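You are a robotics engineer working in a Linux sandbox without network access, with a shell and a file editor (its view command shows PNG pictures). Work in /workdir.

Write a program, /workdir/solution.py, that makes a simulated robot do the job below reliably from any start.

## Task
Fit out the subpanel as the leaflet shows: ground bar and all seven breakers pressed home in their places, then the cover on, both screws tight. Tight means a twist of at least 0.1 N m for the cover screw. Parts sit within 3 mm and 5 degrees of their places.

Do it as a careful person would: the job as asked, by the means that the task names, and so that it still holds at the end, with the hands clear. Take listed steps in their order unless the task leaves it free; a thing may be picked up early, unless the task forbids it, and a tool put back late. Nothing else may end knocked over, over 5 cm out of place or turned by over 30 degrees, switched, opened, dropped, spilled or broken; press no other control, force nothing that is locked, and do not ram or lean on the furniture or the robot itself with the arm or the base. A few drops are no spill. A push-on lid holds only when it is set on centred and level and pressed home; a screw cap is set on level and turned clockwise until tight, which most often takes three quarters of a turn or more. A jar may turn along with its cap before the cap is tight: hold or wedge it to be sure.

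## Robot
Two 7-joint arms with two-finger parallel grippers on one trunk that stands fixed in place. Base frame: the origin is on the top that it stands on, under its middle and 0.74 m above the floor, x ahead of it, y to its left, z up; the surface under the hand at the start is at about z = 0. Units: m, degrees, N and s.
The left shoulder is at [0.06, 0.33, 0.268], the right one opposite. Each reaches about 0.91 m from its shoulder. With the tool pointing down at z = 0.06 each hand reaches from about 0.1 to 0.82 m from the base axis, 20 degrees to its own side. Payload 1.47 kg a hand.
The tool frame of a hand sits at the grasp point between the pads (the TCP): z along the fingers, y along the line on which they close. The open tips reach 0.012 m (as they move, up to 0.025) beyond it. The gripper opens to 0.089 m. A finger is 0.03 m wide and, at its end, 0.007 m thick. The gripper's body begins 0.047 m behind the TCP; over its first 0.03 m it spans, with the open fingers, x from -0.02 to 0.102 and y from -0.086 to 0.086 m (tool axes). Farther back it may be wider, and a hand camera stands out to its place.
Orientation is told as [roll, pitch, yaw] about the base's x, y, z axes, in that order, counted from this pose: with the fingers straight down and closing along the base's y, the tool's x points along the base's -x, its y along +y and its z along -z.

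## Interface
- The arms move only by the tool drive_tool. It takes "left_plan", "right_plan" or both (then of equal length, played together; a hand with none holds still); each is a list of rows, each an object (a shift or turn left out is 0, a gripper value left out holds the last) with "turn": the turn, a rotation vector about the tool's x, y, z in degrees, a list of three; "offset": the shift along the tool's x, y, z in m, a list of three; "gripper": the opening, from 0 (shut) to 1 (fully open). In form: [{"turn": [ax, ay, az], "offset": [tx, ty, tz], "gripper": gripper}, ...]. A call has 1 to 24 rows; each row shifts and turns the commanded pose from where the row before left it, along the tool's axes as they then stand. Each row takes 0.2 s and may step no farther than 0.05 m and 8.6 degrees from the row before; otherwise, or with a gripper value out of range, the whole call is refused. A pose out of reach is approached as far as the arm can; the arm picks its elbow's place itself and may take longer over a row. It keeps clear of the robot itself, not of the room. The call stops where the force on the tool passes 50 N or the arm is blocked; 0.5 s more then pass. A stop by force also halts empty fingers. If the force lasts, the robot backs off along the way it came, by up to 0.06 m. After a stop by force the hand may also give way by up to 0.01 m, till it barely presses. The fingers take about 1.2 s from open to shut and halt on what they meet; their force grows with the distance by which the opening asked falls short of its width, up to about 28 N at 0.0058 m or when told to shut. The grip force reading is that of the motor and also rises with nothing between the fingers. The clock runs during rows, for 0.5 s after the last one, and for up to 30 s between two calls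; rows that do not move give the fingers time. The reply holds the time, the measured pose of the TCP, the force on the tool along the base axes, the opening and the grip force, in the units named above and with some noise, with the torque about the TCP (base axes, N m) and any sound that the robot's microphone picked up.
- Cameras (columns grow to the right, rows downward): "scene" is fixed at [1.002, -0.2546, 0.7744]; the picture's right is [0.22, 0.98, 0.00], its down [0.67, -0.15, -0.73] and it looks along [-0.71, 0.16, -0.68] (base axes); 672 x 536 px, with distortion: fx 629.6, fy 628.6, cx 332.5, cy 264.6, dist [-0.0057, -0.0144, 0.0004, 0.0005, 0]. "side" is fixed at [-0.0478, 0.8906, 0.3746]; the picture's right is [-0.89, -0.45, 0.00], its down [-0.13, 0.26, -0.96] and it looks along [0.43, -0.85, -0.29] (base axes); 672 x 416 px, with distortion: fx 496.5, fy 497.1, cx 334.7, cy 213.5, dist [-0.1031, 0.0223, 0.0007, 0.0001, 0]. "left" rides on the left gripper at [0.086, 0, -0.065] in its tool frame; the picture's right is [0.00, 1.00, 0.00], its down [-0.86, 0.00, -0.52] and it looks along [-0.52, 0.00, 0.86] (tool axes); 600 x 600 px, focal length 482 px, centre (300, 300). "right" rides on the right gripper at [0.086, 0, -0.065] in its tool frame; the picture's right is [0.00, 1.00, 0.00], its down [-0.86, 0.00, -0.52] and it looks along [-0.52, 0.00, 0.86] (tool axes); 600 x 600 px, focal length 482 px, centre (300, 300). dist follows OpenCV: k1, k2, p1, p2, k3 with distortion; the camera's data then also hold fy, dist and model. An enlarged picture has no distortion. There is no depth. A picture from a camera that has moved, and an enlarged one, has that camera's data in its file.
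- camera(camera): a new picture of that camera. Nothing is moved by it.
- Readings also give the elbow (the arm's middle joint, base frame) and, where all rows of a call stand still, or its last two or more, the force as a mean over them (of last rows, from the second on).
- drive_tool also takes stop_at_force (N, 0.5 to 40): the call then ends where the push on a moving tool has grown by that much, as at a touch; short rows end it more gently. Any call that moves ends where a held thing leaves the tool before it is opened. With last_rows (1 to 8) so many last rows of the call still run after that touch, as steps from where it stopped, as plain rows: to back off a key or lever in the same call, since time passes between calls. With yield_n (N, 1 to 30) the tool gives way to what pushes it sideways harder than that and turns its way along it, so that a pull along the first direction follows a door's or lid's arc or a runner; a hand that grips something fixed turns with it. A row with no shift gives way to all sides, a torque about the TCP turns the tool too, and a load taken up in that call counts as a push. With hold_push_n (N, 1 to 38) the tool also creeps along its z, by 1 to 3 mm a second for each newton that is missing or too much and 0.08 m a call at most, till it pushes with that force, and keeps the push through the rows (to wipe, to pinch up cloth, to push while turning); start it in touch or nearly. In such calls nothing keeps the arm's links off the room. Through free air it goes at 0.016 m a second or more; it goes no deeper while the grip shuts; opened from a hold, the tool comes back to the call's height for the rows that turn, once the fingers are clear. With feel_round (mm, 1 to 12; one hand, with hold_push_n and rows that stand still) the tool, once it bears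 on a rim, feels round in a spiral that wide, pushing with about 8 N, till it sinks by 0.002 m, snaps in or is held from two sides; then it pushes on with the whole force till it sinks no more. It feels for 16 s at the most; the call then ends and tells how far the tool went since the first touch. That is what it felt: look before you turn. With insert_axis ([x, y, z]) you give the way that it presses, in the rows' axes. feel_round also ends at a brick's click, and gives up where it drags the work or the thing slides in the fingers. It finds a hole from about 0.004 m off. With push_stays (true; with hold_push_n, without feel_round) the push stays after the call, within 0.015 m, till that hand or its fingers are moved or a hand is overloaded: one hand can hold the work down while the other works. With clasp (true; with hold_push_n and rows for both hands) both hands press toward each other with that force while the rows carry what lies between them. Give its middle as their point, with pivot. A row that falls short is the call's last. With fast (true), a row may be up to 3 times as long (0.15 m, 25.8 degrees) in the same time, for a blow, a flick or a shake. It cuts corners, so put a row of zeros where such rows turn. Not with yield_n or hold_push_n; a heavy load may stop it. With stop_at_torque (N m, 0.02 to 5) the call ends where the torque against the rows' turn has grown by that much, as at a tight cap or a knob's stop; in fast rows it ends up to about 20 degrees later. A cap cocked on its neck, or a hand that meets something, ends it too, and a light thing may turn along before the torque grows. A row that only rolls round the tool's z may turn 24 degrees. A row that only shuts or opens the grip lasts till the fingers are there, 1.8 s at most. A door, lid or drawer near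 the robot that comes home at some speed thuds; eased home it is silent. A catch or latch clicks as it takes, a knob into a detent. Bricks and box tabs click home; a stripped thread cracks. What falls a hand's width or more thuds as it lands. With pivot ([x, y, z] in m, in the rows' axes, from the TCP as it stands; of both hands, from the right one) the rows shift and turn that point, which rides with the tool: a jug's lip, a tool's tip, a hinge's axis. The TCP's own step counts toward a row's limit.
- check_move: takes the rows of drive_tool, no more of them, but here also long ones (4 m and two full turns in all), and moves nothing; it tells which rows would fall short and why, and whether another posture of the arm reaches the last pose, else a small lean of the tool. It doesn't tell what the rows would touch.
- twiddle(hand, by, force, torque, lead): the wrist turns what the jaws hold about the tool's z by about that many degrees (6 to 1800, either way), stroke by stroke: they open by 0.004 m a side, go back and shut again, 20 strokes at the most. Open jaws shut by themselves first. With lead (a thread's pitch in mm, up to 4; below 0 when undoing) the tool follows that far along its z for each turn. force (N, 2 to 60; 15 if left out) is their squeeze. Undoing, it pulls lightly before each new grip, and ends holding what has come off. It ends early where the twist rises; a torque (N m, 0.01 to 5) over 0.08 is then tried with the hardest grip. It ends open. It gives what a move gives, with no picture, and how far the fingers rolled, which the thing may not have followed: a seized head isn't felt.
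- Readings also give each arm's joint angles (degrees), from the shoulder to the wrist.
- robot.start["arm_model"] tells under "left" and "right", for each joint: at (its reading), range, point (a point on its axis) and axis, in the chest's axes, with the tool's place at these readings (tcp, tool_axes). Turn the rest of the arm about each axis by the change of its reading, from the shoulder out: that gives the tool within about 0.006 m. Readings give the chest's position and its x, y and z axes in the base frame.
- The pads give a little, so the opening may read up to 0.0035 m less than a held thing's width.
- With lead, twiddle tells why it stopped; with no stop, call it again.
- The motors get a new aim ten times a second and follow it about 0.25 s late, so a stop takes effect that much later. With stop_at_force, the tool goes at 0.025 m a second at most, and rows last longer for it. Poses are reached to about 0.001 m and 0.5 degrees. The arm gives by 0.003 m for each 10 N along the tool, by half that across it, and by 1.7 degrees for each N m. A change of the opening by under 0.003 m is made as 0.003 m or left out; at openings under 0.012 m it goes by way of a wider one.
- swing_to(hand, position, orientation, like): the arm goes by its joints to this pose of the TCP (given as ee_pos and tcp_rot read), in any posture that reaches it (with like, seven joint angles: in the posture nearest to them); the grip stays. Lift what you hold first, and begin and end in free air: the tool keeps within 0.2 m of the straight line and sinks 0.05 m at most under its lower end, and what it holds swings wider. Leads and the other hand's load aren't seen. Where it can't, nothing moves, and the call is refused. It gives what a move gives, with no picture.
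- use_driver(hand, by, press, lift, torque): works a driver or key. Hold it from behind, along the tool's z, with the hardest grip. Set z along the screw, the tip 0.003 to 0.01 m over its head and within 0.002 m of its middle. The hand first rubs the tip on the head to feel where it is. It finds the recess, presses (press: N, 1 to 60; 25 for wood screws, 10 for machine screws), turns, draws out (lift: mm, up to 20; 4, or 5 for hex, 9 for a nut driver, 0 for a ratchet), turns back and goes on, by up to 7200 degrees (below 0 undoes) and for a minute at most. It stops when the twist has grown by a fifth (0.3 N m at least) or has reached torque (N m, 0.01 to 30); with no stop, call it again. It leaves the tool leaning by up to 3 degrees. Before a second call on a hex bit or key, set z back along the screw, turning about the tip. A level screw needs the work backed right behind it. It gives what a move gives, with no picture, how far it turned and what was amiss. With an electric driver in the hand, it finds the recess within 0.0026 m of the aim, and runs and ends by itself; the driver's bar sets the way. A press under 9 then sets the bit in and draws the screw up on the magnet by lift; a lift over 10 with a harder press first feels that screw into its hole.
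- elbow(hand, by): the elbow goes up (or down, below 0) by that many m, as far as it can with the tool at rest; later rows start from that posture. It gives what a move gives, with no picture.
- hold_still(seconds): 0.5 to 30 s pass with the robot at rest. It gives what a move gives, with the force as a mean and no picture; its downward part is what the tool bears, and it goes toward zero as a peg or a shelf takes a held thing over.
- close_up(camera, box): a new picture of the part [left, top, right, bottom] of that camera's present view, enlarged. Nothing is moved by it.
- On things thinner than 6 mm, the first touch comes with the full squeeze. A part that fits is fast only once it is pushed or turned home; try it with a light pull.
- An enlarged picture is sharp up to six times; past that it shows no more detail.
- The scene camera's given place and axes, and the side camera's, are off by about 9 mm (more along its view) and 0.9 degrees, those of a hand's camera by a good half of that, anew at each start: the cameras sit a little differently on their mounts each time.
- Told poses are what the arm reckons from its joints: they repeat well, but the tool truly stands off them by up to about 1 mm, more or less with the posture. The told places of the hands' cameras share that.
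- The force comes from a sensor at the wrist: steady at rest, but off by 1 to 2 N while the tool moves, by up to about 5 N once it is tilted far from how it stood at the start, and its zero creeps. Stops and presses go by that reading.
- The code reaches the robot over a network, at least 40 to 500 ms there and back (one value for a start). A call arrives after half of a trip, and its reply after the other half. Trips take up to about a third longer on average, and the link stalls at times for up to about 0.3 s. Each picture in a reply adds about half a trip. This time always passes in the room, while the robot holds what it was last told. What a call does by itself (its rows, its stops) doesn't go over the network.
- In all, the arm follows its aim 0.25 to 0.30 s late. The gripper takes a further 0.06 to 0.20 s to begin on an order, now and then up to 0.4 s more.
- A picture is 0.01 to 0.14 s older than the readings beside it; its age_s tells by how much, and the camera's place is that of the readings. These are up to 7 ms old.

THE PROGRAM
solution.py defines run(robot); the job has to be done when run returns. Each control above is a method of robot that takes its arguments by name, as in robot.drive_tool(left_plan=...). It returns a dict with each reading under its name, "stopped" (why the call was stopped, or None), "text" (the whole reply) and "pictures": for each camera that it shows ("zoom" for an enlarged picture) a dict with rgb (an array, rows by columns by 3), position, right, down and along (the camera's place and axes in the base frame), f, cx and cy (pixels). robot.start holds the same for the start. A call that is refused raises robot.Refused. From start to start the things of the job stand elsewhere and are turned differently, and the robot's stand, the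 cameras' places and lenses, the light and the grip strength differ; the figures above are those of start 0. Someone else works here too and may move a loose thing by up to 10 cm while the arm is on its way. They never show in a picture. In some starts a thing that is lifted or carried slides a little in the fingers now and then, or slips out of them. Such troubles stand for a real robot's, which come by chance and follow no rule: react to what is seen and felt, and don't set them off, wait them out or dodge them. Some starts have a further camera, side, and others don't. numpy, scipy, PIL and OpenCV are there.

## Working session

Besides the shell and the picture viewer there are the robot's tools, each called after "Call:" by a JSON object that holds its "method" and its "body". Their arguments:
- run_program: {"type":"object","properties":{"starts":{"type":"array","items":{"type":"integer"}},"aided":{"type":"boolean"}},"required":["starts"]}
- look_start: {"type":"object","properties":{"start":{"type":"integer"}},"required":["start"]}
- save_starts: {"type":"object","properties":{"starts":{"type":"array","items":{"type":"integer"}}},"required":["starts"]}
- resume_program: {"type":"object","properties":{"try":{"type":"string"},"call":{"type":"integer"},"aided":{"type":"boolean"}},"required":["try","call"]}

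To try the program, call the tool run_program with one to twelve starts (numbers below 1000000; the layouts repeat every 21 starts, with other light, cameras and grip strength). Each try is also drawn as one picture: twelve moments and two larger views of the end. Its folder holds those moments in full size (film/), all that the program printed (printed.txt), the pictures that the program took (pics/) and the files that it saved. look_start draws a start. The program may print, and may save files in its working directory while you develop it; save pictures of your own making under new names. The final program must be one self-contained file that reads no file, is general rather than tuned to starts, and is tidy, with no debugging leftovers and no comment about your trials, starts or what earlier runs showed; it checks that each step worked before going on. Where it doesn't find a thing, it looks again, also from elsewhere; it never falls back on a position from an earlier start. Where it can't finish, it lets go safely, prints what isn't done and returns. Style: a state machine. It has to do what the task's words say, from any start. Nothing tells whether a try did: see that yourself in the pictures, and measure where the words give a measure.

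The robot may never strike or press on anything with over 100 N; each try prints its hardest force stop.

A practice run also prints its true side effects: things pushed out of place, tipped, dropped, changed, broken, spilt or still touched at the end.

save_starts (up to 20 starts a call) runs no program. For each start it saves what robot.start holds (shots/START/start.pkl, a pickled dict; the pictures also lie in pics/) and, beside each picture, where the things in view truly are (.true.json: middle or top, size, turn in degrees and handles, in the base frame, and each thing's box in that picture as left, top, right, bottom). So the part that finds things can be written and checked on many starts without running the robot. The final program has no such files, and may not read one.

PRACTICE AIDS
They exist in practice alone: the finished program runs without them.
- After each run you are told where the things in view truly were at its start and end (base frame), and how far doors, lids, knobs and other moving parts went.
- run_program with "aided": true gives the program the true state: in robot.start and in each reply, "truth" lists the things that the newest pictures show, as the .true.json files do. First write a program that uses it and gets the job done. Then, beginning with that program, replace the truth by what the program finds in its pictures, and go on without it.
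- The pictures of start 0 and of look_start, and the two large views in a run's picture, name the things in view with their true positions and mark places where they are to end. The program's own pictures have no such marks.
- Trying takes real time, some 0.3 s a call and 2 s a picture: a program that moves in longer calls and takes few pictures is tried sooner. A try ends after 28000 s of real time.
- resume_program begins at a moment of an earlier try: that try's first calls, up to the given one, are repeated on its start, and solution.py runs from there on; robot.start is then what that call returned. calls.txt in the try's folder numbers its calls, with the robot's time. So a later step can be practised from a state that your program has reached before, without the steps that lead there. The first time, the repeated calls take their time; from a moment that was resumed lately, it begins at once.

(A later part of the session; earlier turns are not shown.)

```bash
cd /workdir/dev; cat src/60_job.py
```

```text
# ------------------------------------------------------------------------------------------------
# The job, as a state machine
# ------------------------------------------------------------------------------------------------

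class Step(NamedTuple):
    kind: str
    place: str
    seat: np.ndarray        # in the panel's frame
    clear: float = 0.018    # the height above the seat at which the part touches nothing yet
    yaws: tuple = (0,)      # the turns in which it fits
    entry: np.ndarray = np.eye(4)       # how it is offered to the seat, if not straight


def slot(number):
    return shift(0, 0.098 - (number - 1) * SLOT_PITCH, 0.012)


PIN_HEIGHT, BAR_LEAN = 0.008, 16
STEPS = [Step("bar", "on its holder", shift(-0.062, 0, 0.030), 0.01, (0, 180), shift(z=PIN_HEIGHT) @ turn("y", BAR_LEAN)),
         Step("red", "in slots 1 and 2", slot(1.5)),
         *(Step(colour, f"in slot {number}", slot(number))
           for number, colour in enumerate(("yellow", "yellow", "blue", "green", "yellow", "blue"), 3)),
         Step("cover", "on the box", shift(z=RIM_HEIGHT), 0.03),
         *(Step("screw", f"in the {corner} corner", shift(x, y, 0.04), 0.028, tuple(range(0, 360, 45)))
           for corner, (x, y) in zip(("near", "far"), BOSSES))]

LEAST_SHARE = {"cover": 0.5, "bar": 0.65}       # of a thing's edges that a close view has to show
SCREW_LENGTH = 0.02
ASIDE = [(0, 0), (0, 0), (0.8, 0), (-0.8, 0), (0, 0.8), (0, -0.8), (1.6, 0), (-1.6, 0),
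         (1, 1), (-1, -1), (1, -1), (-1, 1), (2.4, 0), (-2.4, 0)]      # mm along the tool's x and y
HOLES = np.c_[BOSSES, (0, 0)]
WHOLE_BENCH = np.array([(0.1, -0.75), (0.62, 0.75)])
STANDING = spread(1.5, 1.5, 1, 0.15, 0.15, 0.3)


class Job:
    """Each state is a method that does one step, checks it and gives the next state.

    find_panel -> survey -> calibrate -> choose
    choose -> inspect or (search ->) examine -> pick -> regrip ... -> carry -> seat_... -> check -> choose
    choose -> tighten -> choose -> finish

    regrip may lead to set_down, and a check to press_home, shift_cover or examine.
    A Setback in any state leads to recover, and too many of them within one step to give_up.
    """

    def __init__(self, robot):
        self.link = Link(robot)
        self.hands = [Worker(self.link, "left"), Worker(self.link, "right")]
        self.world = World([hand.arm.shoulder for hand in self.hands])
        for hand, partner in zip(self.hands, self.hands[::-1]):
            hand.world, hand.partner = self.world, partner
        self.fitters = []           # the hands that reach the panel
        self.steps = list(STEPS)
        self.untightened = []
        self.resume = self.find_panel
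        self.setbacks = self.handovers = self.touch_ups = 0
        self.due = 0                # the count of snaps at which the present part is home
        self.overview = self.target = self.clutter = self.handling = self.seating = self.last_seen = None
        self.let_go_at = self.correction = None
        self.misfit = np.eye(4)     # how the present part sits off its seat
        self.missed, self.mistaken = [], []     # grasps that were tried, and places where a part was thought to lie

    def run(self):
        state = self.find_panel
        while state:
            try:
                state = state()
            except Setback as setback:
                print(f"Setback: {setback}.")
                self.setbacks += 1
                state = self.recover if self.setbacks <= 14 else self.give_up

    @property
    def step(self):
        return self.steps[0]

    @property
    def holder(self):
        return next((hand for hand in self.hands if hand.load), None)

    def view(self, target, away, hands, **options):
        """Bring one of these hands' cameras to a view of the target, from farther off if need be."""
        hand = view_of(hands, target, away, **options)
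        if not hand:
            raise Setback("there is no place to look from")
        return hand

    # ---- Getting to know the bench

    def find_panel(self):
        world, shots, shape = self.world, [], SHAPES["panel"]
        blockers = Solids(world.blockers())
        for y in (0.2, -0.15, 0.0, 0.45, -0.45):
            hand = go_and_see([self.hands[y < 0]], (0.33 + 0.01 * (self.setbacks % 5), y, 0), 0.45)
            shots += [hand.look()] if hand else []
            for _, *middle, _ in match_outline(OUTLINES["panel"], shots, WHOLE_BENCH, blockers, 2) if hand else ():
                away = {hand: np.linalg.norm(middle - hand.arm.shoulder[:2]) for hand in self.hands}
                self.fitters = [hand for hand in self.hands if away[hand] < max(0.66, min(away.values()) + MM)]
                shot = self.view((*middle, 0), 0.42, self.fitters).look()
                for _, x, y, yaw in match_outline(OUTLINES["panel"], [shot], middle + np.array([[-0.06], [0.06]]), blockers, 1):
                    T, share = max((panel_as_seen(shape.resting("+z", x, y, yaw + way), shot, world.blockers())
                                    for way in (0, 180)), key=lambda found: found[1])
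                    if share > 0.75:
                        world.panel, self.resume = Thing("panel", shape.settled(T)), self.survey
                        return self.survey
        raise Setback("the panel is not in sight")

    def survey(self):
        world = self.world
        self.overview = self.overview or Survey(world, self.fitters, world.panel.middle + (0.15, 0, 0))
        behind = world.panel.middle[:2] + np.array([(0.09, -0.15), (0.32, 0.15)])
        while self.overview.extend():
            world.leaflet = None
            found = search("leaflet", self.overview.shots, behind, world.blockers())
            world.leaflet = found[0] if found else None
        if world.leaflet is None:
            self.overview = None
            raise Setback("the leaflet is not in sight")
        self.resume = self.calibrate
        return self.calibrate

    def calibrate(self):
        world, panels = self.world, []
        for hand in self.fitters:
            hand.mount = CAMERA_MOUNT.copy()
            shots = views_of_panel(hand)
            T, share = world.panel.T, 0.0
            for _ in range(3):
                if len(shots) >= 3 and share < 0.9:
                    T, share = calibrate(hand, T, shots, world.blockers(without=world.panel))
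            if share < 0.8:
                raise Setback(f"the {hand.name} camera could not be set by the panel")
            panels.append(T)
        world.panel.T = between(panels[0], panels[-1], 0.5)
        for kind in ("cover", *BREAKERS, "bar", "block", "screw"):
            self.take_stock(kind, self.overview.shots, world.work_area())
        self.resume = self.choose
        return self.choose

    def missing(self, kind):
        return max(sum(step.kind == kind for step in self.steps), kind == "block") - len(self.world.all_of(kind))

    def take_stock(self, kind, shots, area):
        """Add the things of this kind that the pictures show, as far as some are missing."""
        if self.missing(kind) > 0:
            self.world.loose += search(kind, shots, area, self.world.blockers() + self.mistaken, self.missing(kind))

    def confirm(self, thing, shot):
        """Whether the picture shows the thing about as it lay. If so, its pose is brought up to date."""
        others = self.world.blockers(without=thing)
        T, share = best_fit(thing.shape, thing.shape.lookalikes(thing.T), [shot], others)
        if share < LEAST_SHARE.get(thing.kind, 0.6):
            return False
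        thing.T = T
        thing.settle([shot], others)
        return True

    def look_about(self, shot):
        """Bring what is known of the target's surroundings up to date."""
        world, near = self.world, self.target.middle
        neighbours = [thing for thing in world.loose if thing is not self.target and thing.kind not in ("screw", "block")
                      and np.linalg.norm(thing.middle - near) < 0.14]
        gone = [thing for thing in neighbours
                if shot.sees(apply(thing.T, corners_of(thing.shape.bounds)), Solids(world.blockers(without=thing))).mean() > 0.7
                and not self.confirm(thing, shot)]
        world.loose = [thing for thing in world.loose if thing not in gone]
        for thing in gone:
            self.take_stock(thing.kind, [shot], thing.middle[:2] + [[-0.14], [0.14]])
        self.clutter = clutter_near(near, shot, world.blockers())

    # ---- Getting hold of a part

    def choose(self):
        """Take a part that has just been lost, or one that lies in the way, or else the handiest."""
        if not self.steps:
            return self.tighten if self.untightened else self.finish
        kind = self.step.kind
        things = self.world.all_of(kind)
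        self.handling = Handling(self.step, self.hands, self.fitters)
        if not things or (self.missing(kind) > 0 and self.last_seen is not None):
            return self.search
        things = [thing for thing in things if self.world.over_panel(thing.middle)] or things
        self.target = min(things, key=lambda thing: min((plan.cost for plan in self.pick_plans(thing, [])), default=np.inf))
        return self.examine if self.setbacks or kind == "screw" else self.inspect

    def pick_plans(self, thing, clutter, makeshift=False):
        """The ways to pick the thing up; those like one that has failed come last."""
        grasps = makeshift_grasps(thing.kind) if makeshift else self.handling.holds.final + self.handling.holds.others
        plans = [plan for hand in self.fitters for plan in ways_to_pick(hand, thing, grasps, clutter, self.handling)]
        return [plan._replace(cost=plan.cost + 1.5 * sum(distance(T, thing.T @ plan.grasp.G) < 0.012
                                                         and angle_between(T, thing.T @ plan.grasp.G) < 12
                                                         for T in self.missed)) for plan in plans]

    def search(self):
        """Look over the bench piece by piece, beginning where the part was last seen."""
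        world, kind = self.world, self.step.kind
        places, self.last_seen = world.patches(self.last_seen), None
        for place in places:
            shots = views_round(self.fitters, place, 0.45 if kind == "cover" else 0.33)
            thing = world.hunt(kind, shots, place, PATCH, more=self.mistaken).find() if shots else None
            found = [thing] if thing else search(kind, shots, place[:2] + [[-PATCH], [PATCH]],
                                                 world.blockers() + self.mistaken) if shots else []
            if found:
                self.target = found[0]
                world.loose.append(self.target)
                return self.examine
        self.mistaken = []
        raise Setback(f"no {NAMES.get(kind, kind)} is in sight")

    def inspect(self):
        """One close look at a part that lies on the bench."""
        shot = self.view(self.target.middle, 0.36 if self.target.kind == "cover" else 0.23, self.fitters).look()
        if not self.confirm(self.target, shot):
            return self.examine
        self.look_about(shot)
        return self.pick

    def examine(self):
        """Close looks from several sides at a part that is small, or that may lie in any way."""
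        thing, world = self.target, self.world
        away, span, reach = {"cover": (0.38, None, 0.16), "screw": (0.2, 0.09, 0.03)}.get(thing.kind, (0.23, None, 0.1))
        shots = views_round(self.fitters, thing.middle, away, span)
        found = world.hunt(thing.kind, shots, thing.middle, reach, without=thing).find() if shots else None
        if not found:
            world.loose.remove(thing)
            self.last_seen = thing.middle
            self.mistaken.append(thing.solid)
            raise Setback(f"the {thing.name} is not where it was seen")
        thing.T, thing.trust = found.T, found.trust
        state = thing.kind not in ("cover", "screw") and self.verdict(world.panel.T @ self.step.seat, 0.014, 8)
        if state:
            world.loose.remove(thing)
            return state
        self.look_about(shots[-1].hand.look())
        return self.pick

    def pick(self):
        thing, world = self.target, self.world
        plans = self.pick_plans(thing, self.clutter)
        if all(plan.cost > 9 for plan in plans):
            plans += self.pick_plans(thing, self.clutter, makeshift=True)
        _, hand, grasp, posture, _ = cheapest(plans, f"pick up the {thing.name}")
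        self.missed.append(thing.T @ grasp.G)
        hand.grip(grasp.opening)
        hand.travel(posture)
        shot = hand.look_at(thing)
        if thing.kind == "screw":
            T = world.hunt(thing.kind, [shot], thing.middle, 0.02, without=thing).polish(thing.T, FLAT)
        else:
            T, share = fit(thing.shape, thing.T, [shot], others=world.blockers(without=thing))
            T = T if share > 0.45 else None
        if T is None or distance(T, thing.T) > 5 * MM or angle_between(T, thing.T) > 8:
            raise Setback(f"the {thing.name} does not lie as it did")
        thing.T = T
        hand.close_in(above(T @ grasp.G, HOVER), T @ grasp.G)
        hand.close_on(thing, grasp)
        world.loose.remove(thing)
        self.last_seen, self.handovers, self.touch_ups, self.due = thing.middle, 0, 0, self.link.snaps + 1
        hand.way_out = raised(hand.tool, HOVER + 0.02)
        hand.back_out()
        return self.regrip

    def regrip(self):
        """Pass the part from hand to hand until it is held as it has to be fitted."""
        giver, taker = self.holder, self.holder.partner
        thing = giver.load
        if giver in self.fitters:
            giver.measure_grasp()
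            if self.handling.holds.is_final(giver.grasp) and ways_to_seat(giver, self.step, [giver.grasp]):
                return self.carry
        grasps, _ = self.handling.onward(giver, giver.grasp)
        if not grasps or self.handovers > 6:
            return self.set_down
        self.handovers += 1
        posture, plan = plan_meeting(giver, taker, grasps)
        grasp, planned = plan.grasp, giver.grasp.G
        taker.grip(grasp.opening)
        giver.travel(posture)
        taker.travel(plan.posture, meeting=True)
        for viewer in (giver, taker):
            if viewer in self.fitters:
                giver.measure_grasp(viewer)
        if angle_between(planned, giver.grasp.G) > 15 or not beside(giver.grasp, [grasp], 1 * MM):
            return self.regrip
        taker.close_in(giver.held @ grasp.G @ shift(z=-HOVER), giver.held @ grasp.G)
        taker.close_on(thing, grasp)
        taker.way_out, giver.way_out = None, giver.tool @ shift(z=-HOVER)
        giver.let_go()
        return self.regrip

    def set_down(self):
        """Lay the load down in the open, where it can be picked up in a better way."""
        hand = self.holder
        thing = hand.load
        for target, posture in places_to_set_down(hand)[:6]:
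            hand.travel(posture)
            place = apply(target @ inverse(hand.grasp.G), thing.shape.middle)
            litter = clutter_near(place, hand.look(), self.world.blockers() + [(hand.held, thing.shape.boxes)])
            if Solids([(np.eye(4), litter)]).gap_to_points(place) > thing.shape.radius + 0.025:
                hand.way_out = raised(target, HOVER + 0.02)
                hand.feel(raised(target, 4 * MM))
                hand.feel(raised(target, -1 * MM), 2.0, 1 * MM)
                self.world.loose.append(hand.let_go())
                thing.T, self.last_seen = thing.shape.settled(thing.T), place
                return self.choose
        raise Setback(f"there is no room to set the {thing.name} down")

    # ---- Fitting a part

    def panel_in(self, shots, thing):
        """The panel's pose as these pictures show it. Errors of arm and camera are then the same for the thing."""
        panel = self.world.panel
        return fit(panel.shape, panel.T, shots, STANDING, radii=NEAR, others=[thing.solid])[0]

    def aim(self):
        """Look at the load and at its seat. Gives the tool's pose that seats it."""
        hand = self.seating.hand
        thing, shot = hand.load, hand.measure_grasp()
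        if not self.handling.holds.is_final(hand.grasp):
            raise Setback(f"the {thing.name} has shifted in the {hand.name} hand")
        panel = self.world.panel.T if thing.kind == "cover" else self.panel_in([shot], thing)     # the cover hides it
        return panel @ self.seating.seat @ hand.grasp.G

    def carry(self):
        """Bring the part right above its seat."""
        hand, step = self.holder, self.step
        self.seating = cheapest(ways_to_seat(hand, step, [hand.grasp]), f"reach the place of the {hand.load.name}")
        hand.travel(self.seating.posture)
        target = self.aim()
        hand.close_in(raised(target, APPROACH), raised(target, step.clear))
        return {"bar": self.seat_bar, "cover": self.seat_cover, "screw": self.seat_screw}.get(step.kind, self.seat_breaker)

    def thread(self, target, start, end, force, slack):
        """Feel the part into its seat, from `start` to `end` (mm from the seat, in the panel's axes).

        After a touch it is offered a little aside, most of all along the camera's view, where its place is least sure.
        """
        hand = self.seating.hand
        for aside in ASIDE:
            over, down = (shift(*(self.world.panel.T[:3, :3] @ way + target[:3, :2] @ aside * (1, 1, 0)) * MM) @ target
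                          for way in (start, end))
            hand.adjust(over)
            if hand.feel(down, force, 1.5 * MM) < slack * MM:
                return
            if not hand.still_holds():
                break
        raise Setback(f"the {hand.load.name} does not go in")

    def release(self):
        """Let the part go at its seat. From here on, a setback leads to the check."""
        hand = self.seating.hand
        self.resume = {"cover": self.check_cover, "screw": self.check_screw}.get(self.step.kind, self.check)
        self.let_go_at, self.last_seen = hand.tool, hand.held[:3, 3]
        hand.let_go()
        return self.resume

    def seat_breaker(self):
        self.thread(self.aim(), (0, 0, 17), (0, 0, 0), 5.0, 4.5)
        self.seating.hand.press(self.due)
        return self.release()

    def seat_bar(self):
        """Thread it onto its pins, leaning away from the wall, and let it slide down."""
        hand, up = self.seating.hand, turn("y", BAR_LEAN / 2)[:3, 2]
        target = self.aim()
        self.thread(target, 3 * up, -4.5 * up, 5.0, 3)
        if angle_between(self.aim(), target) > 2:
            raise Setback("the ground bar has caught on a pin")
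        hand.grasp = hand.grasp._replace(play=4 * MM)
        return self.release()

    def seat_screw(self):
        """Stand it in its hole. How far it is from the camera is first felt on the cover beside the hole."""
        hand, target = self.seating.hand, self.aim()
        inward = self.world.panel.T[:3, 0] * -np.sign(self.step.seat[0, 3])
        touching = shift(*0.01 * inward) @ raised(target, SCREW_LENGTH)
        hand.adjust(raised(touching, 6 * MM), 1 * MM)
        hand.feel(raised(touching, -7 * MM), 3.0, 1 * MM)
        early = hand.tool[2, 3] - touching[2, 3]
        ray = hand.held[:3, 3] - (hand.tool @ hand.mount)[:3, 3]
        hand.adjust(raised(hand.tool, 2 * MM), 2 * MM)
        if abs(early) > 5.5 * MM:
            raise Setback("the screw is not held as it seems")
        self.resume = self.check_screw      # it may drop into the hole by itself
        self.thread(shift(*ray * early / ray[2]) @ target, (0, 0, 22), (0, 0, 9), 3.0, 5)
        return self.release()

    def seat_cover(self):
        target = self.aim()
        self.thread(target, (0, 0, 20), (0, 0, -1), 7.0, 4.5)
        self.seating.hand.steady(shift(z=self.seating.hand.tool[2, 3] - target[2, 3]) @ target, HOLES, 0.5 * MM)
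        return self.release()

    def check_cover(self):
        """See whether its holes lie over the bores. If they are a little off, it is shifted on the rim."""
        thing, world = self.target, self.world
        seat = world.panel.T @ self.step.seat
        holes = apply(seat, HOLES)
        hand = self.view(seat[:3, 3], 0.34, [self.seating.hand], wanted=holes)
        thing.T, share = fit(thing.shape, seat, [hand.look()], radii=(16, *WIDE), others=[world.panel.solid])
        if share < 0.5 or hole_error(thing.T, seat) > 4 * MM:
            return self.look_closer(seat)
        shots = [hand.look(hole, 0.05) for hole in holes]
        thing.T = fit(thing.shape, thing.T, shots, radii=NEAR)[0]
        seat = self.panel_in(shots, thing) @ self.step.seat
        if hole_error(thing.T, seat) > (0.8 + 0.1 * self.touch_ups) * MM:
            self.correction = seat @ inverse(thing.T)
            return self.shift_cover
        self.misfit = inverse(seat) @ thing.T
        return self.tick_off

    def shift_cover(self):
        """Take the cover by its knob just as it was let go, and move it over."""
        _, hand, grasp, posture, _ = self.seating
        self.touch_ups += 1
        hand.grip(grasp.opening)
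        hand.travel(posture)
        hand.close_in(raised(self.let_go_at, APPROACH), self.let_go_at)
        off = (inverse(self.let_go_at) @ hand.tool)[:3, 3] * (1, 0, 1)      # across the knob, the fingers centre it
        end = self.correction @ self.let_go_at @ shift(*off)
        hand.close_on(self.target, grasp)
        hand.adjust(end, 2 * MM)
        hand.steady(end, HOLES, 0.45 * MM)
        return self.release()

    def reach_down(self, place, yaws, height, what):
        """The best plan to point straight down at a place, from this height above it. Its `seat` is the tool's pose there."""
        targets, plans = np.array([place @ turn("z", yaw) @ DOWN for yaw in yaws]), []
        for hand in self.fitters:
            postures, costs = hand.postures(raised(targets, height), hand.room(floor=0), targets)
            plans += [Plan(cost + 0.3 * q[6] ** 2, hand, None, q, target) for cost, target, q in zip(costs, targets, postures)]
        return cheapest(plans, what)

    def press_home(self):
        """Press a part that lies on its seat with the shut fingers, clear of wall and toggle."""
        top = self.world.panel.T @ self.step.seat @ (shift(0.006, 0, 0.0175) if self.step.kind == "bar" else shift(0.014, 0, 0.060))
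        self.resume, self.touch_ups = self.check, self.touch_ups + 1
        self.seating = self.reach_down(raised(top, tip_reach(0)), (0, 180), APPROACH, f"press the {self.target.name} home")
        _, hand, _, posture, target = self.seating
        hand.grip(0)
        hand.travel(posture)
        hand.close_in(raised(target, APPROACH), raised(target, 0.02))
        hand.feel(raised(target, -1 * MM), 4.0, 1.5 * MM)
        hand.press(self.due)
        hand.back_out()
        return self.check

    def check(self):
        """Look whether the part sits where it should."""
        hand, thing, step, world = self.seating.hand, self.target, self.step, self.world
        thing.T = world.panel.T @ step.seat
        hand.grip(0.05)
        if step.kind == "bar":
            self.view(thing.middle, 0.22, [hand])
        shot = hand.look()
        panel = self.panel_in([shot], thing)
        seat = panel @ step.seat
        thing.T, share = fit(thing.shape, seat, [shot], spread(3, 3, 2, 2, 2, 3), others=[(panel, world.panel.shape.boxes)])
        return (share > 0.4 and self.verdict(seat, 3 * MM, 4)) or self.look_closer(seat)

    def verdict(self, seat, height, angle):
        """The next state for a part that lies on its seat, within this height and angle. None if it doesn't."""
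        thing, step = self.target, self.step
        off = min((inverse(seat @ turn("z", yaw)) @ thing.T for yaw in step.yaws), key=lambda T: angle_between(T, np.eye(4)))
        *aside, high = apply(off, thing.shape.middle) - thing.shape.middle
        if np.hypot(*aside) > 3 * MM or high > height or angle_between(off, np.eye(4)) > angle:
            return None
        if high < 2.5 * MM and (self.link.snaps >= self.due or self.touch_ups >= 2):
            return self.tick_off
        return self.press_home if self.touch_ups < 2 else None

    def look_closer(self, expected):
        """The part is not seen on its seat, so it counts as loose again."""
        self.target.T, self.resume = expected, self.choose
        self.world.loose.append(self.target)
        raise Setback(f"the {self.target.name} does not seem to sit {self.step.place}")

    def height_of_screw(self, step):
        screw = Thing("screw", raised(self.world.panel.T @ step.seat, 3 * MM))
        shots = views_round(self.fitters, apply(screw.T, (0, 0, SCREW_LENGTH)), 0.2, 0.09)
        if not shots:
            raise Setback("there is no place to look from")
        return screw_height(shots, [(self.panel_in([shot], screw), self.world.panel.shape.boxes) for shot in shots], step.seat)

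    def check_screw(self):
        if self.height_of_screw(self.step) is None:
            self.resume = self.choose
            raise Setback(f"no screw stands {self.step.place}")
        return self.tick_off

    def tick_off(self):
        step, panel = self.steps.pop(0), self.world.panel
        if step.kind == "screw":
            self.untightened.append(step)
        else:
            panel.shape = panel.shape.joined(self.target.shape, step.seat @ self.misfit)
        print(f"The {self.target.name} is {step.place}.")
        self.resume, self.setbacks, self.missed, self.mistaken, self.last_seen = self.choose, 0, [], [], None
        self.due, self.touch_ups, self.misfit = self.link.snaps + 1, 0, np.eye(4)
        return self.choose

    def tighten(self):
        """Turn a screw by its head, stroke by stroke, until the twist at the wrist shows it tight."""
        step, world = self.untightened[0], self.world
        screw = Thing("screw", raised(world.panel.T @ step.seat, 3 * MM))
        head = world.panel.T @ step.seat @ shift(z=SCREW_LENGTH + 1.2 * MM + tip_reach(10.5 * MM))
        _, hand, _, posture, target = self.reach_down(head, range(0, 360, 30), HOVER, "reach the screw")
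        hand.grip(0.024)
        hand.travel(posture)
        target = self.panel_in([hand.look_at(screw)], screw) @ inverse(world.panel.T) @ target
        hand.close_in(raised(target, HOVER), target)
        for _ in range(3):
            stopped = hand.link.call("twiddle", hand=hand.name, by=1800, force=15, torque=0.15, lead=0.02)["stopped"]
            if stopped:
                break
        hand.grip(0.024)
        hand.back_out()
        height = self.height_of_screw(step)
        if height is None and "torque asked" not in (stopped or ""):
            self.steps.append(self.untightened.pop(0))
            self.last_seen = screw.middle
            raise Setback(f"the screw {step.place} has come out")
        if "torque asked" not in (stopped or "") or (height or 0) > 2 * MM:
            raise Setback(f"the screw {step.place} has not come tight")
        print(f"The screw {step.place} is tight.")
        self.untightened.pop(0)
        self.setbacks = 0
        return self.choose

    # ---- Ending, and what to do after a setback

    def finish(self):
        for hand in self.hands:
            hand.park()
        print("The subpanel is fitted out.")

    def recover(self):
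        """Get the hands out of close quarters, and find out what they still hold."""
        for hand in self.hands:
            if hand.load and not hand.still_holds():
                self.last_seen = hand.held[:3, 3]
                hand.load = hand.grasp = None
        if all(hand.load for hand in self.hands):
            next(hand for hand in self.hands if hand.way_out is not None).let_go()
        for hand in self.hands:
            hand.back_out()
        return self.regrip if self.holder else self.resume

    def give_up(self):
        """Put down what is still held, clear the hands and tell what is left to do."""
        with contextlib.suppress(Setback):
            self.recover()
            if self.holder:
                self.set_down()
        for hand in self.hands:
            with contextlib.suppress(Setback):
                if hand.load:
                    hand.way_out = hand.tool
                    hand.feel(raised(hand.tool, -hand.tool[2, 3]), 3.0)
                    hand.let_go()
                hand.park()
        for step in self.steps:
            print(f"Not done: the {NAMES.get(step.kind, step.kind)} {step.place}.")
        for step in self.untightened:
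            print(f"Not done: tightening the screw {step.place}.")


def hole_error(T, seat):
    return np.abs(apply(inverse(seat) @ T, HOLES) - HOLES)[:, :2].max()


def run(robot):
    Job(robot).run()
```

```bash
cd /workdir/dev; cat src/30_arm.py src/45_world.py src/48_grasps.py src/50_hand.py
```

```text
# ------------------------------------------------------------------------------------------------
# Arm kinematics, for many postures at once. Joint angles are in radians.
# ------------------------------------------------------------------------------------------------

FOLDING = np.radians([0, 0, 0, 5, 0, 0, 0])     # the elbow may fold right up to its limit


def skew(v):
    return np.array([[0, -v[2], v[1]], [v[2], 0, -v[0]], [-v[1], v[0], 0]])


class Arm:
    def __init__(self, name, start):
        model = start["arm_model"][name]
        chest = pose(np.array(start["chest axes"], float).T, start["chest position"])
        self.name = name
        self.reference = np.radians(model["at"])
        self.limits = np.radians(model["range"])
        self.points = apply(chest, model["point"])
        self.axes = np.array(model["axis"]) @ chest[:3, :3].T
        self.axes /= np.linalg.norm(self.axes, axis=1, keepdims=True)
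        self.skews = np.array([skew(axis) for axis in self.axes])
        self.tool = chest @ pose(Rotation.from_matrix(np.array(model["tool_axes"]).T).as_matrix(), model["tcp"])
        self.shoulder = self.points[0]
        self.handed = np.sign(self.axes[0, 2])
        self.ball_link, self.ball_centre, self.ball_radius = self._balls()

    def _balls(self):
        """Balls that enclose the links from the shoulder to the flange."""
        shoulder, _, upper, elbow, wrist, _, flange = self.points
        forearm = wrist + self.axes[4] * ((elbow - wrist) @ self.axes[4])
        knuckle = flange + self.axes[6] * ((wrist - flange) @ self.axes[6])
        balls = [(1, shoulder + share * (upper - shoulder), 0.075) for share in (0.0, 0.35, 0.7)]
        balls += [(2, elbow, 0.095)]
        balls += [(3, forearm + share * (wrist - forearm), 0.062) for share in (0.1, 0.33, 0.56, 0.78)]
        balls += [(4, wrist, 0.07), (5, knuckle, 0.058), (5, (knuckle + flange) / 2, 0.052)]
        return tuple(np.array(column) for column in zip(*balls))

    def _links(self, q):
        """Rotation and shift of each link from the reference posture."""
        change = q - self.reference
        R, p = np.broadcast_to(np.eye(3), (len(q), 3, 3)), np.zeros((len(q), 3))
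        rotations, shifts = [], []
        for K, point, angle in zip(self.skews, self.points, change.T):
            own = np.eye(3) + np.sin(angle)[:, None, None] * K + (1 - np.cos(angle))[:, None, None] * (K @ K)
            turned = R @ own
            R, p = turned, p + R @ point - turned @ point
            rotations.append(R)
            shifts.append(p)
        return np.stack(rotations, 1), np.stack(shifts, 1)

    def _tool_of(self, R, p):
        T = np.tile(np.eye(4), (len(R), 1, 1))
        T[:, :3, :3] = R[:, 6] @ self.tool[:3, :3]
        T[:, :3, 3] = R[:, 6] @ self.tool[:3, 3] + p[:, 6]
        return T

    def layout(self, q):
        """The tool's poses and the centres of the arm's balls."""
        R, p = self._links(q)
        balls = np.einsum("nkij,kj->nki", R[:, self.ball_link], self.ball_centre) + p[:, self.ball_link]
        return self._tool_of(R, p), balls

    def solve(self, targets, q, rounds=25):
        """Damped least squares from the postures q. Gives the postures and which of them got there."""
        low, high = self.limits.T
        for step in range(rounds + 1):
            R, p = self._links(q)
            T = self._tool_of(R, p)
            twist = Rotation.from_matrix(targets[:, :3, :3] @ T[:, :3, :3].transpose(0, 2, 1)).as_rotvec()
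            error = np.hstack([targets[:, :3, 3] - T[:, :3, 3], 0.25 * twist])
            size = np.linalg.norm(error, axis=1)
            if step == rounds or size.max() < 1e-4:
                return q, size < 5e-4
            axes = np.einsum("nkij,kj->nki", R, self.axes)
            points = np.einsum("nkij,kj->nki", R, self.points) + p
            J = np.concatenate([np.cross(axes, T[:, None, :3, 3] - points), 0.25 * axes], axis=2)
            damping = (1e-5 + 0.05 * size ** 2)[:, None, None] * np.eye(6)
            move = (J @ np.linalg.solve(J.transpose(0, 2, 1) @ J + damping, error[..., None]))[..., 0]
            move *= np.minimum(1, 0.5 / np.maximum(np.abs(move).max(1, keepdims=True), 1e-9))
            q = q + move
            q[:, ::2] = (q[:, ::2] + np.pi) % (2 * np.pi) - np.pi
            q[:, 1::2] = np.clip(q[:, 1::2], low[1::2], high[1::2])

    def seeds(self, targets, swivel, flipped=False):
        """Elbow-up postures that nearly reach the targets, with the upper arm rolled by `swivel`."""
        upper, fore = 0.2977, 0.3512
        wrist = targets[:, :3, 3] - 0.247 * targets[:, :3, 2] - self.shoulder
        out = np.maximum(np.hypot(wrist[:, 0], wrist[:, 1]) + 0.06 * targets[:, 2, 2], 0.05)
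        span = np.clip(np.hypot(out, wrist[:, 2]), 0.12, 0.63)
        bend = np.arccos((upper ** 2 + fore ** 2 - span ** 2) / (2 * upper * fore))
        lift = np.arccos((upper ** 2 + span ** 2 - fore ** 2) / (2 * upper * span))
        q = np.zeros((len(targets), 7))
        q[:, 0] = np.arctan2(wrist[:, 1], wrist[:, 0]) - swivel
        q[:, 1] = np.pi / 2 - np.arctan2(wrist[:, 2], out) - lift - 0.177
        q[:, 2] = swivel
        q[:, 3] = np.pi + 0.4 - bend
        forearm = (Rotation.from_euler("ZYZ", q[:, :3]) * Rotation.from_rotvec(q[:, 3:4] * (0, 1, 0))).as_matrix()
        rest = forearm.transpose(0, 2, 1) @ targets[:, :3, :3] * (-1, -1, 1)
        q[:, 4] = np.arctan2(rest[:, 1, 2], rest[:, 0, 2])
        q[:, 5] = np.arccos(np.clip(rest[:, 2, 2], -1, 1))
        q[:, 6] = np.arctan2(rest[:, 2, 1], -rest[:, 2, 0])
        if flipped:
            q[:, 4:] = q[:, 4:] * (1, -1, 1) + (np.pi, 0, np.pi)
        q[:, ::2] = (q[:, ::2] * self.handed + np.pi) % (2 * np.pi) - np.pi
        return q

    def strain(self, q):
        """How awkward postures are: twisted, near a limit or near a singularity. Infinite if unusable."""
        room = np.degrees(np.minimum(q - self.limits[:, 0], self.limits[:, 1] - q + FOLDING)).min(1)
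        back, elbow, wrist = np.degrees([-q[:, 1], q[:, 3], np.abs(q[:, 5])])
        cost = (0.25 * q[:, 2] ** 2 + 0.2 * q[:, 4] ** 2 + 0.03 * q[:, 6] ** 2 + 0.5 * (q[:, 5] < 0)
                + (np.maximum(25 - room, 0) / 15) ** 2 + (np.maximum(60 - elbow, 0) / 20) ** 2
                + (np.maximum(25 - wrist, 0) / 15) ** 2 + (np.maximum(back - 50, 0) / 10) ** 2)
        return np.where((room > 6) & (elbow > 33) & (wrist > 8), cost, np.inf)




# ------------------------------------------------------------------------------------------------
# What is known of the bench
# ------------------------------------------------------------------------------------------------

def column(radius, low, high):
    """Three boxes that enclose an upright cylinder (mm)."""
    return np.array([box_mm(-a * radius, a * radius, -b * radius, b * radius, low, high)
                     for a, b in ((1, 0.5), (0.5, 1), (0.87, 0.87))])


def slab(height):
    return np.eye(4), [box_mm(-400, 1100, -1400, 1400, -100, height / MM)]


TRUNK = [(np.eye(4), np.vstack([column(50, 0, 75), [box_mm(-110, 85, -30, 30, 70, 125)]])),
         (shift(z=0.1) @ turn("y", -12), column(26, 0, 900))]
ARM_BASE = np.vstack([column(64, 0, 15), column(52, 0, 150), column(44, 150, 340), [box_mm(-105, 0, -35, 35, 0, 75)]])
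SHOULDER = column(105, 160, 380)
PATCH = 0.16        # half the width of what is searched at a time


class World:
    def __init__(self, shoulders):
        self.robot = TRUNK + [(shift(*shoulder[:2]), ARM_BASE) for shoulder in shoulders]
        self.panel = self.leaflet = None
        self.loose = []

    def things(self):
        return [thing for thing in (self.panel, self.leaflet) if thing] + self.loose

    def all_of(self, kind):
        return [thing for thing in self.loose if thing.kind == kind]

    def work_area(self):
        y = self.panel.T[1, 3]
        return np.array([(-0.04, y - 0.5), (0.71, y + 0.55)])

    def over_panel(self, place):
        return (np.abs(apply(inverse(self.panel.T), place)[:2]) < (0.086, 0.139)).all()

    def patches(self, first):
        """The middles of patches that cover the work area, beginning at `first` or else at the panel."""
        low, high = self.work_area() + [[0.13], [-0.13]]
        grid = [np.array((x, y, 0.02)) for x in np.linspace(low[0], high[0], 3) for y in np.linspace(low[1], high[1], 4)]
        first = np.r_[(self.panel.middle if first is None else first)[:2], 0.02]
        return [first] + sorted(grid, key=lambda place: np.linalg.norm(place - first))

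    def blockers(self, without=None):
        """What may stand between a camera and the bench."""
        return self.robot + [thing.solid for thing in self.things() if thing is not without]

    def hunt(self, kind, shots, place, reach, without=None, more=()):
        """A search of these pictures for a thing that lies within reach of the place."""
        things = [thing.solid for thing in self.things() if thing is not without]
        return Hunt(kind, shots, place[:2] + [[-reach], [reach]], self.robot, things + list(more))

    def keep_out(self):
        """Space that belongs to the neighbouring work, or that has not been looked at yet."""
        if self.leaflet is None:
            return [box_mm(0, 1100, -1400, 1400, 0, 150), box_mm(470, 1100, -1400, 1400, 0, 270)]
        y = self.panel.T[1, 3] / MM
        return [box_mm(730, 1100, -1400, y + 280, 0, 250), box_mm(130, 730, -1400, y - 530, 0, 150),
                box_mm(500, 730, -1400, y - 480, 0, 270)]

    def obstacles(self, without=None):
        return [(np.eye(4), self.keep_out())] + self.blockers(without)



# ------------------------------------------------------------------------------------------------
# The ways to hold each part
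# ------------------------------------------------------------------------------------------------

class Grasp(NamedTuple):
    G: np.ndarray           # the tool's pose in the thing's frame
    width: float
    cost: float = 0.0
    play: float = 0.014     # by how much the fingers open beyond the width
    slack: float = 0.004    # by how much a good hold may differ from the width

    @property
    def opening(self):
        return min(self.width + self.play, OPEN)


def pinches(closing, width, centre, approaches, depths, cost=0.0, aside=0.0):
    """Grasps across an axis, in mm and degrees, with the camera on either side.

    The `approaches` are turns about that axis, counted from straight down (from y, if it is z).
    The tips end `depths` past the centre and `aside` from it. A shallower hold costs more.
    """
    y, first = np.eye(3)["xyz".index(closing)], np.array((0, 1, 0) if closing == "z" else (0, 0, -1))
    grasps = []
    for angle, depth in itertools.product(approaches, depths):
        z = turn(closing, angle)[:3, :3] @ first
        x = np.cross(y, z)
        G = pose(np.array([x, y, z]).T, (np.array(centre) + depth * z + aside * x) * MM - tip_reach(width * MM) * z)
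        grasps += [Grasp(G @ turn("z", way), width * MM, cost + 0.3 * depths.index(depth)) for way in (0, 180)]
    return grasps


def breaker_grasps(shape):
    """Final: by the ends of the cap, tips on the shoulders and clear of the slot before."""
    thickness = np.ptp(shape.bounds[:, 1]) / MM
    final = pinches("x", 40, (0, -3.5, 45.2), [0], [0])
    sideways = [angle + lean for angle in (90, 270) for lean in (0, -15, 15, -30, 30, -45, 45)]
    upright = [angle + lean for angle in (0, 180) for lean in (0, -15, 15, -30, 30)]
    others = (pinches("x", 74, (0, 0, 23), [0, 180] + sideways, [2, -3, -thickness / 4 - 2])
              + pinches("y", thickness, (0, 0, 23), range(0, 360, 30), [0, -10])
              + pinches("z", 59.8, (14, 0, 29.9), [0, 180], [2, -3], 1.0)
              + [grasp for x in (-37, 37) for grasp in pinches("z", 45, (x, 0, 22.5), upright, [2, -3], 2.0)])
    return final, others


def low_pinches(lying, place, yaws, width, cost, slack=0.004):
    """Grasps for a tight spot: the lowest corners of the leaning fingers take a lying thing at `place` (mm)."""
    grasps = []
    for yaw, (lean, aside), way in itertools.product(yaws, ((0, 5), (15, 6), (30, 2.5), (44, 0)), (0, 180)):
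        T = (shift(place[0] * MM, place[1] * MM, 1.2 * MM) @ turn("z", yaw) @ shift(x=aside * MM) @ turn("y", lean)
             @ shift(x=-15 * MM, z=tip_reach(width * MM)) @ turn("z", way) @ DOWN)
        grasps.append(Grasp(inverse(lying) @ T, width * MM, cost, slack=slack))
    return grasps


def bar_grasps(shape):
    """Final: by its top alone, since the fingers are too thick to follow it down beside the panel's wall."""
    final = pinches("x", 12, (0, 0, 8.5), [0], [0])
    others = pinches("x", 12, (0, 0, 8), [90, 270], [-33], 1.0) + pinches("z", 16, (0, 0, 8), [0, 180], [-33], 1.0)
    for y in (0, -20, 20, -38, 38):
        others += pinches("x", 12, (0, y, 8), [0, 180], [6], abs(y) / 70)
        others += pinches("z", 16, (0, y, 8), [90, 270], [4.3], abs(y) / 70)
    for (up, width), end in itertools.product((("+z", 12), ("-z", 12), ("+x", 16), ("-x", 16)), (-1, 1)):
        others += low_pinches(shape.resting(up), (0, 47 * end), [90 * end], width, 3.0)
    return final, others


def screw_grasps(shape):
    """It is picked by the head with the shank standing out, taken by the shank, then by the head from behind.

    All three close the same way, since a head that is taken askew stays askew.
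    """
    final = pinches("y", 10.5, (0, 0, 15), [0], [0])
    others = pinches("y", 5.2, (0, 0, 10), [180], [0])
    for lean in (0, 10, 20):
        others += pinches("y", 10.5, (0, 0, 22), [-81.3 - lean], [4.5, 3.6, 2.7], lean / 20, -10.5)
    lying = shape.resting("+z")
    for place, yaws, width, cost in (((10, 0), (0, 180), 10.5, 1.0), ((-3, 0), (0, 180), 5.2, 1.5),
                                     ((0, 0), (90, 270), 24, 1.5), ((4, 0), (-25, 25, 155, 205), 18, 3.0)):
        others += low_pinches(lying, place, yaws, width, cost, max(width - 3, 3) * MM)
    return final, others


@functools.cache
def makeshift_grasps(kind):
    """For a part that has come to lie in a tight spot: any hold by a good bit of the pads, from any side."""
    boxes, dice = SHAPES[kind].boxes, np.random.default_rng(0)
    zones = [(0, boxes[0]), (2, boxes[0])] if kind == "bar" else []      # closing axis, and the box that is pinched
    if kind in BREAKERS:
        zones = [(0, boxes[0]), (0, boxes[1]), (1, boxes[0]), (1, boxes[1]), (2, boxes[0]),
                 (2, boxes[1] * [(1, 1, 0), (1, 1, 1)])]
    pad = np.mgrid[-14:15:2, 0:1, -19:0:2].reshape(3, -1).T * MM
    grasps = []
    for axis, box in zones:
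        width, rims = box[1, axis] - box[0, axis], box + [[-0.012], [0.012]]
        rims[:, axis] = box[:, axis].mean()
        for grasp in pinches("xyz"[axis], width / MM, (0, 0, 0), dice.uniform(0, 360, 7000 // len(zones)), [0]):
            G = shift(*dice.uniform(*rims)) @ grasp.G
            touched = apply(G, pad + (0, 0, tip_reach(width)))
            touched = touched[((touched > box[0]) & (touched < box[1])).all(1)]
            if len(touched) >= 10:
                lever = np.linalg.norm(touched.mean(0) - boxes[0].mean(0))
                grasps.append(Grasp(G, width, 3 + 40 * lever + 30 / len(touched)))
    return grasps


DRAWN_BACK = np.array([shift(z=-z) for z in (0, 0.012, 0.025, 0.045)])


class Holds:
    """A part's grasps: the `final` ones in which it can be fitted, and the `others`."""

    def __init__(self, shape, final, others=(), give=0.005):
        own = Solids([(np.eye(4), shape.boxes)])
        self.final, self.give = final, give
        self.others = [grasp for grasp in others
                       if own.gap_to_boxes(grasp.G @ DRAWN_BACK, hand_boxes(grasp.width + 2 * MM)).min() > 0]

    def is_final(self, grasp):
        """Whether this is a final grasp, even if the part has slid out of it by up to `give`."""
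        tips = shift(z=tip_reach(grasp.width))
        offsets = [inverse(final.G @ tips) @ grasp.G @ tips for final in self.final]
        return any(np.hypot(*T[:2, 3]) < 7 * MM and -self.give < T[2, 3] < 4 * MM and angle_between(T, np.eye(4)) < 12
                   for T in offsets)


def beside(held, grasps, gap=3 * MM):
    """Those grasps that the other hand can take while one holds, and that let that one draw back."""
    staying = Solids([(held.G, hand_boxes(held.width))])
    leaving = Solids([(held.G @ back, hand_boxes(held.opening)) for back in DRAWN_BACK])
    free = []
    for (width, opening), alike in itertools.groupby(grasps, lambda grasp: (grasp.width, grasp.opening)):
        alike = list(alike)
        poses = np.array([grasp.G for grasp in alike])
        coming = staying.gap_to_boxes((poses[:, None] @ DRAWN_BACK).reshape(-1, 4, 4), hand_boxes(opening), 2 * gap)
        gaps = np.hstack([coming.reshape(len(alike), -1), leaving.gap_to_boxes(poses, hand_boxes(width), 2 * gap)])
        free += itertools.compress(alike, gaps.min(1) > gap)
    return free


HOLDS = {colour: Holds(SHAPES[colour], *breaker_grasps(SHAPES[colour]), give=0.009) for colour in BREAKERS}
HOLDS["bar"] = Holds(SHAPES["bar"], *bar_grasps(SHAPES["bar"]))
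HOLDS["screw"] = Holds(SHAPES["screw"], *screw_grasps(SHAPES["screw"]))
HOLDS["cover"] = Holds(SHAPES["cover"], [grasp for lean in (0, -15, 15, -30, 30) for grasp in pinches(
    "x", 13.5, (45, 0, 7.5 + 13 * np.sin(np.radians(abs(lean)))), [lean], [0], abs(lean) / 15)], give=0.009)
# ------------------------------------------------------------------------------------------------
# The robot's controls
# ------------------------------------------------------------------------------------------------

class Setback(Exception):
    """A step did not work as planned; the state machine looks again and tries anew."""


class Refusal(Setback):
    """The robot has refused a call, and nothing has moved."""


class Link:
    """Calls the robot and keeps its latest readings."""

    def __init__(self, robot):
        self.robot = robot
        self.readings = dict(robot.start)
        self.snaps = 0      # how often something was heard to snap home

    def call(self, control, **arguments):
        try:
            reply = getattr(self.robot, control)(**arguments)
        except self.robot.Refused as refusal:
            raise Refusal(f"{control} was refused: {refusal}") from None
        if "time_s" in reply:
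            self.readings = reply
        self.snaps += any(line.startswith("heard") and ("snap" in line or "click" in line) for line in reply["text"].splitlines())
        return reply


def rows_through(poses):
    """The rows for drive_tool that lead from each of these poses to the next."""
    moves = [inverse(a) @ b for a, b in itertools.pairwise(poses)]
    return [{"offset": move[:3, 3].tolist(), "turn": Rotation.from_matrix(move[:3, :3]).as_rotvec(degrees=True).tolist()}
            for move in moves]


class Hand:
    """One arm with its gripper and camera."""

    def __init__(self, link, name):
        self.link, self.name = link, name
        self.arm = Arm(name, link.robot.start)
        self.mount = CAMERA_MOUNT.copy()

    def reading(self, key):
        return np.array(self.link.readings[f"{self.name}_{key}"], float)

    @property
    def tool(self):
        return shift(*self.reading("ee_pos")) @ turn("xyz", self.reading("tcp_rot")) @ DOWN

    @property
    def q(self):
        return np.radians(self.reading("joint angles"))

    @property
    def opening(self):
        return float(self.reading("opening"))

    def drive(self, rows, **options):
        return self.link.call("drive_tool", **{f"{self.name}_plan": rows}, **options)

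    def along(self, poses, **options):
        """Lead the tool through these poses. Gives the reason if the move was stopped."""
        rows = rows_through([self.tool, *poses])
        for first in range(0, len(rows), 24):
            stopped = self.drive(rows[first:first + 24], **options)["stopped"]
            if stopped:
                return stopped
        return None

    def line(self, target, step=0.03, **options):
        here = self.tool
        count = int(max(distance(here, target) / step, angle_between(here, target) / 7.5)) + 1
        return self.along([between(here, target, (k + 1) / count) for k in range(count)], **options)

    def swing(self, q):
        """Go to a posture by the joints or, if the robot refuses that, lead the tool along the same way."""
        T = self.arm.layout(q[None])[0][0]
        angles = Rotation.from_matrix((T @ DOWN)[:3, :3]).as_euler("xyz", degrees=True)
        try:
            stopped = self.link.call("swing_to", hand=self.name, position=T[:3, 3].tolist(),
                                     orientation=angles.tolist(), like=np.degrees(q).tolist())["stopped"]
        except Refusal:
            stride = int(np.abs(q - self.q).sum()) + 1
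            path = self.arm.layout(np.linspace(self.q, q, 16 * stride + 1))[0]
            if "fall short" in self.link.call("check_move", **{f"{self.name}_plan": rows_through(path[::stride])})["text"]:
                raise
            stopped = self.along(path[1:], stop_at_force=20.0)
        if stopped:
            raise Setback(f"the {self.name} arm was stopped on its way: {stopped}")

    def grip(self, opening):
        return self.drive([{"gripper": float(np.clip(opening / OPEN, 0, 1))}])

    def rest(self, seconds=0.5):
        return self.link.call("hold_still", seconds=seconds)

    def in_view(self):
        """Parts of the robot, other than the fingers, that may show in a picture."""
        return []

    def look(self, at=None, span=None):
        """A picture; with `at` and `span` (m), enlarged round that place."""
        if at is not None:
            local = apply(inverse(self.tool @ self.mount), at)
            focal = self.link.robot.start["pictures"][self.name]["f"]
            half = float(np.clip(focal * span / 2 / local[2], 50, 300))
            middle = np.clip(300 + focal * local[:2] / local[2], half, 600 - half)
            box = np.round(np.r_[middle - half, middle + half]).astype(int).tolist()
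            picture = self.link.call("close_up", camera=self.name, box=box)["pictures"]["zoom"]
        else:
            picture = self.link.call("camera", camera=self.name)["pictures"][self.name]
        return Shot(picture, self, self.reading("ee_pos"), self.opening, self.in_view())
```

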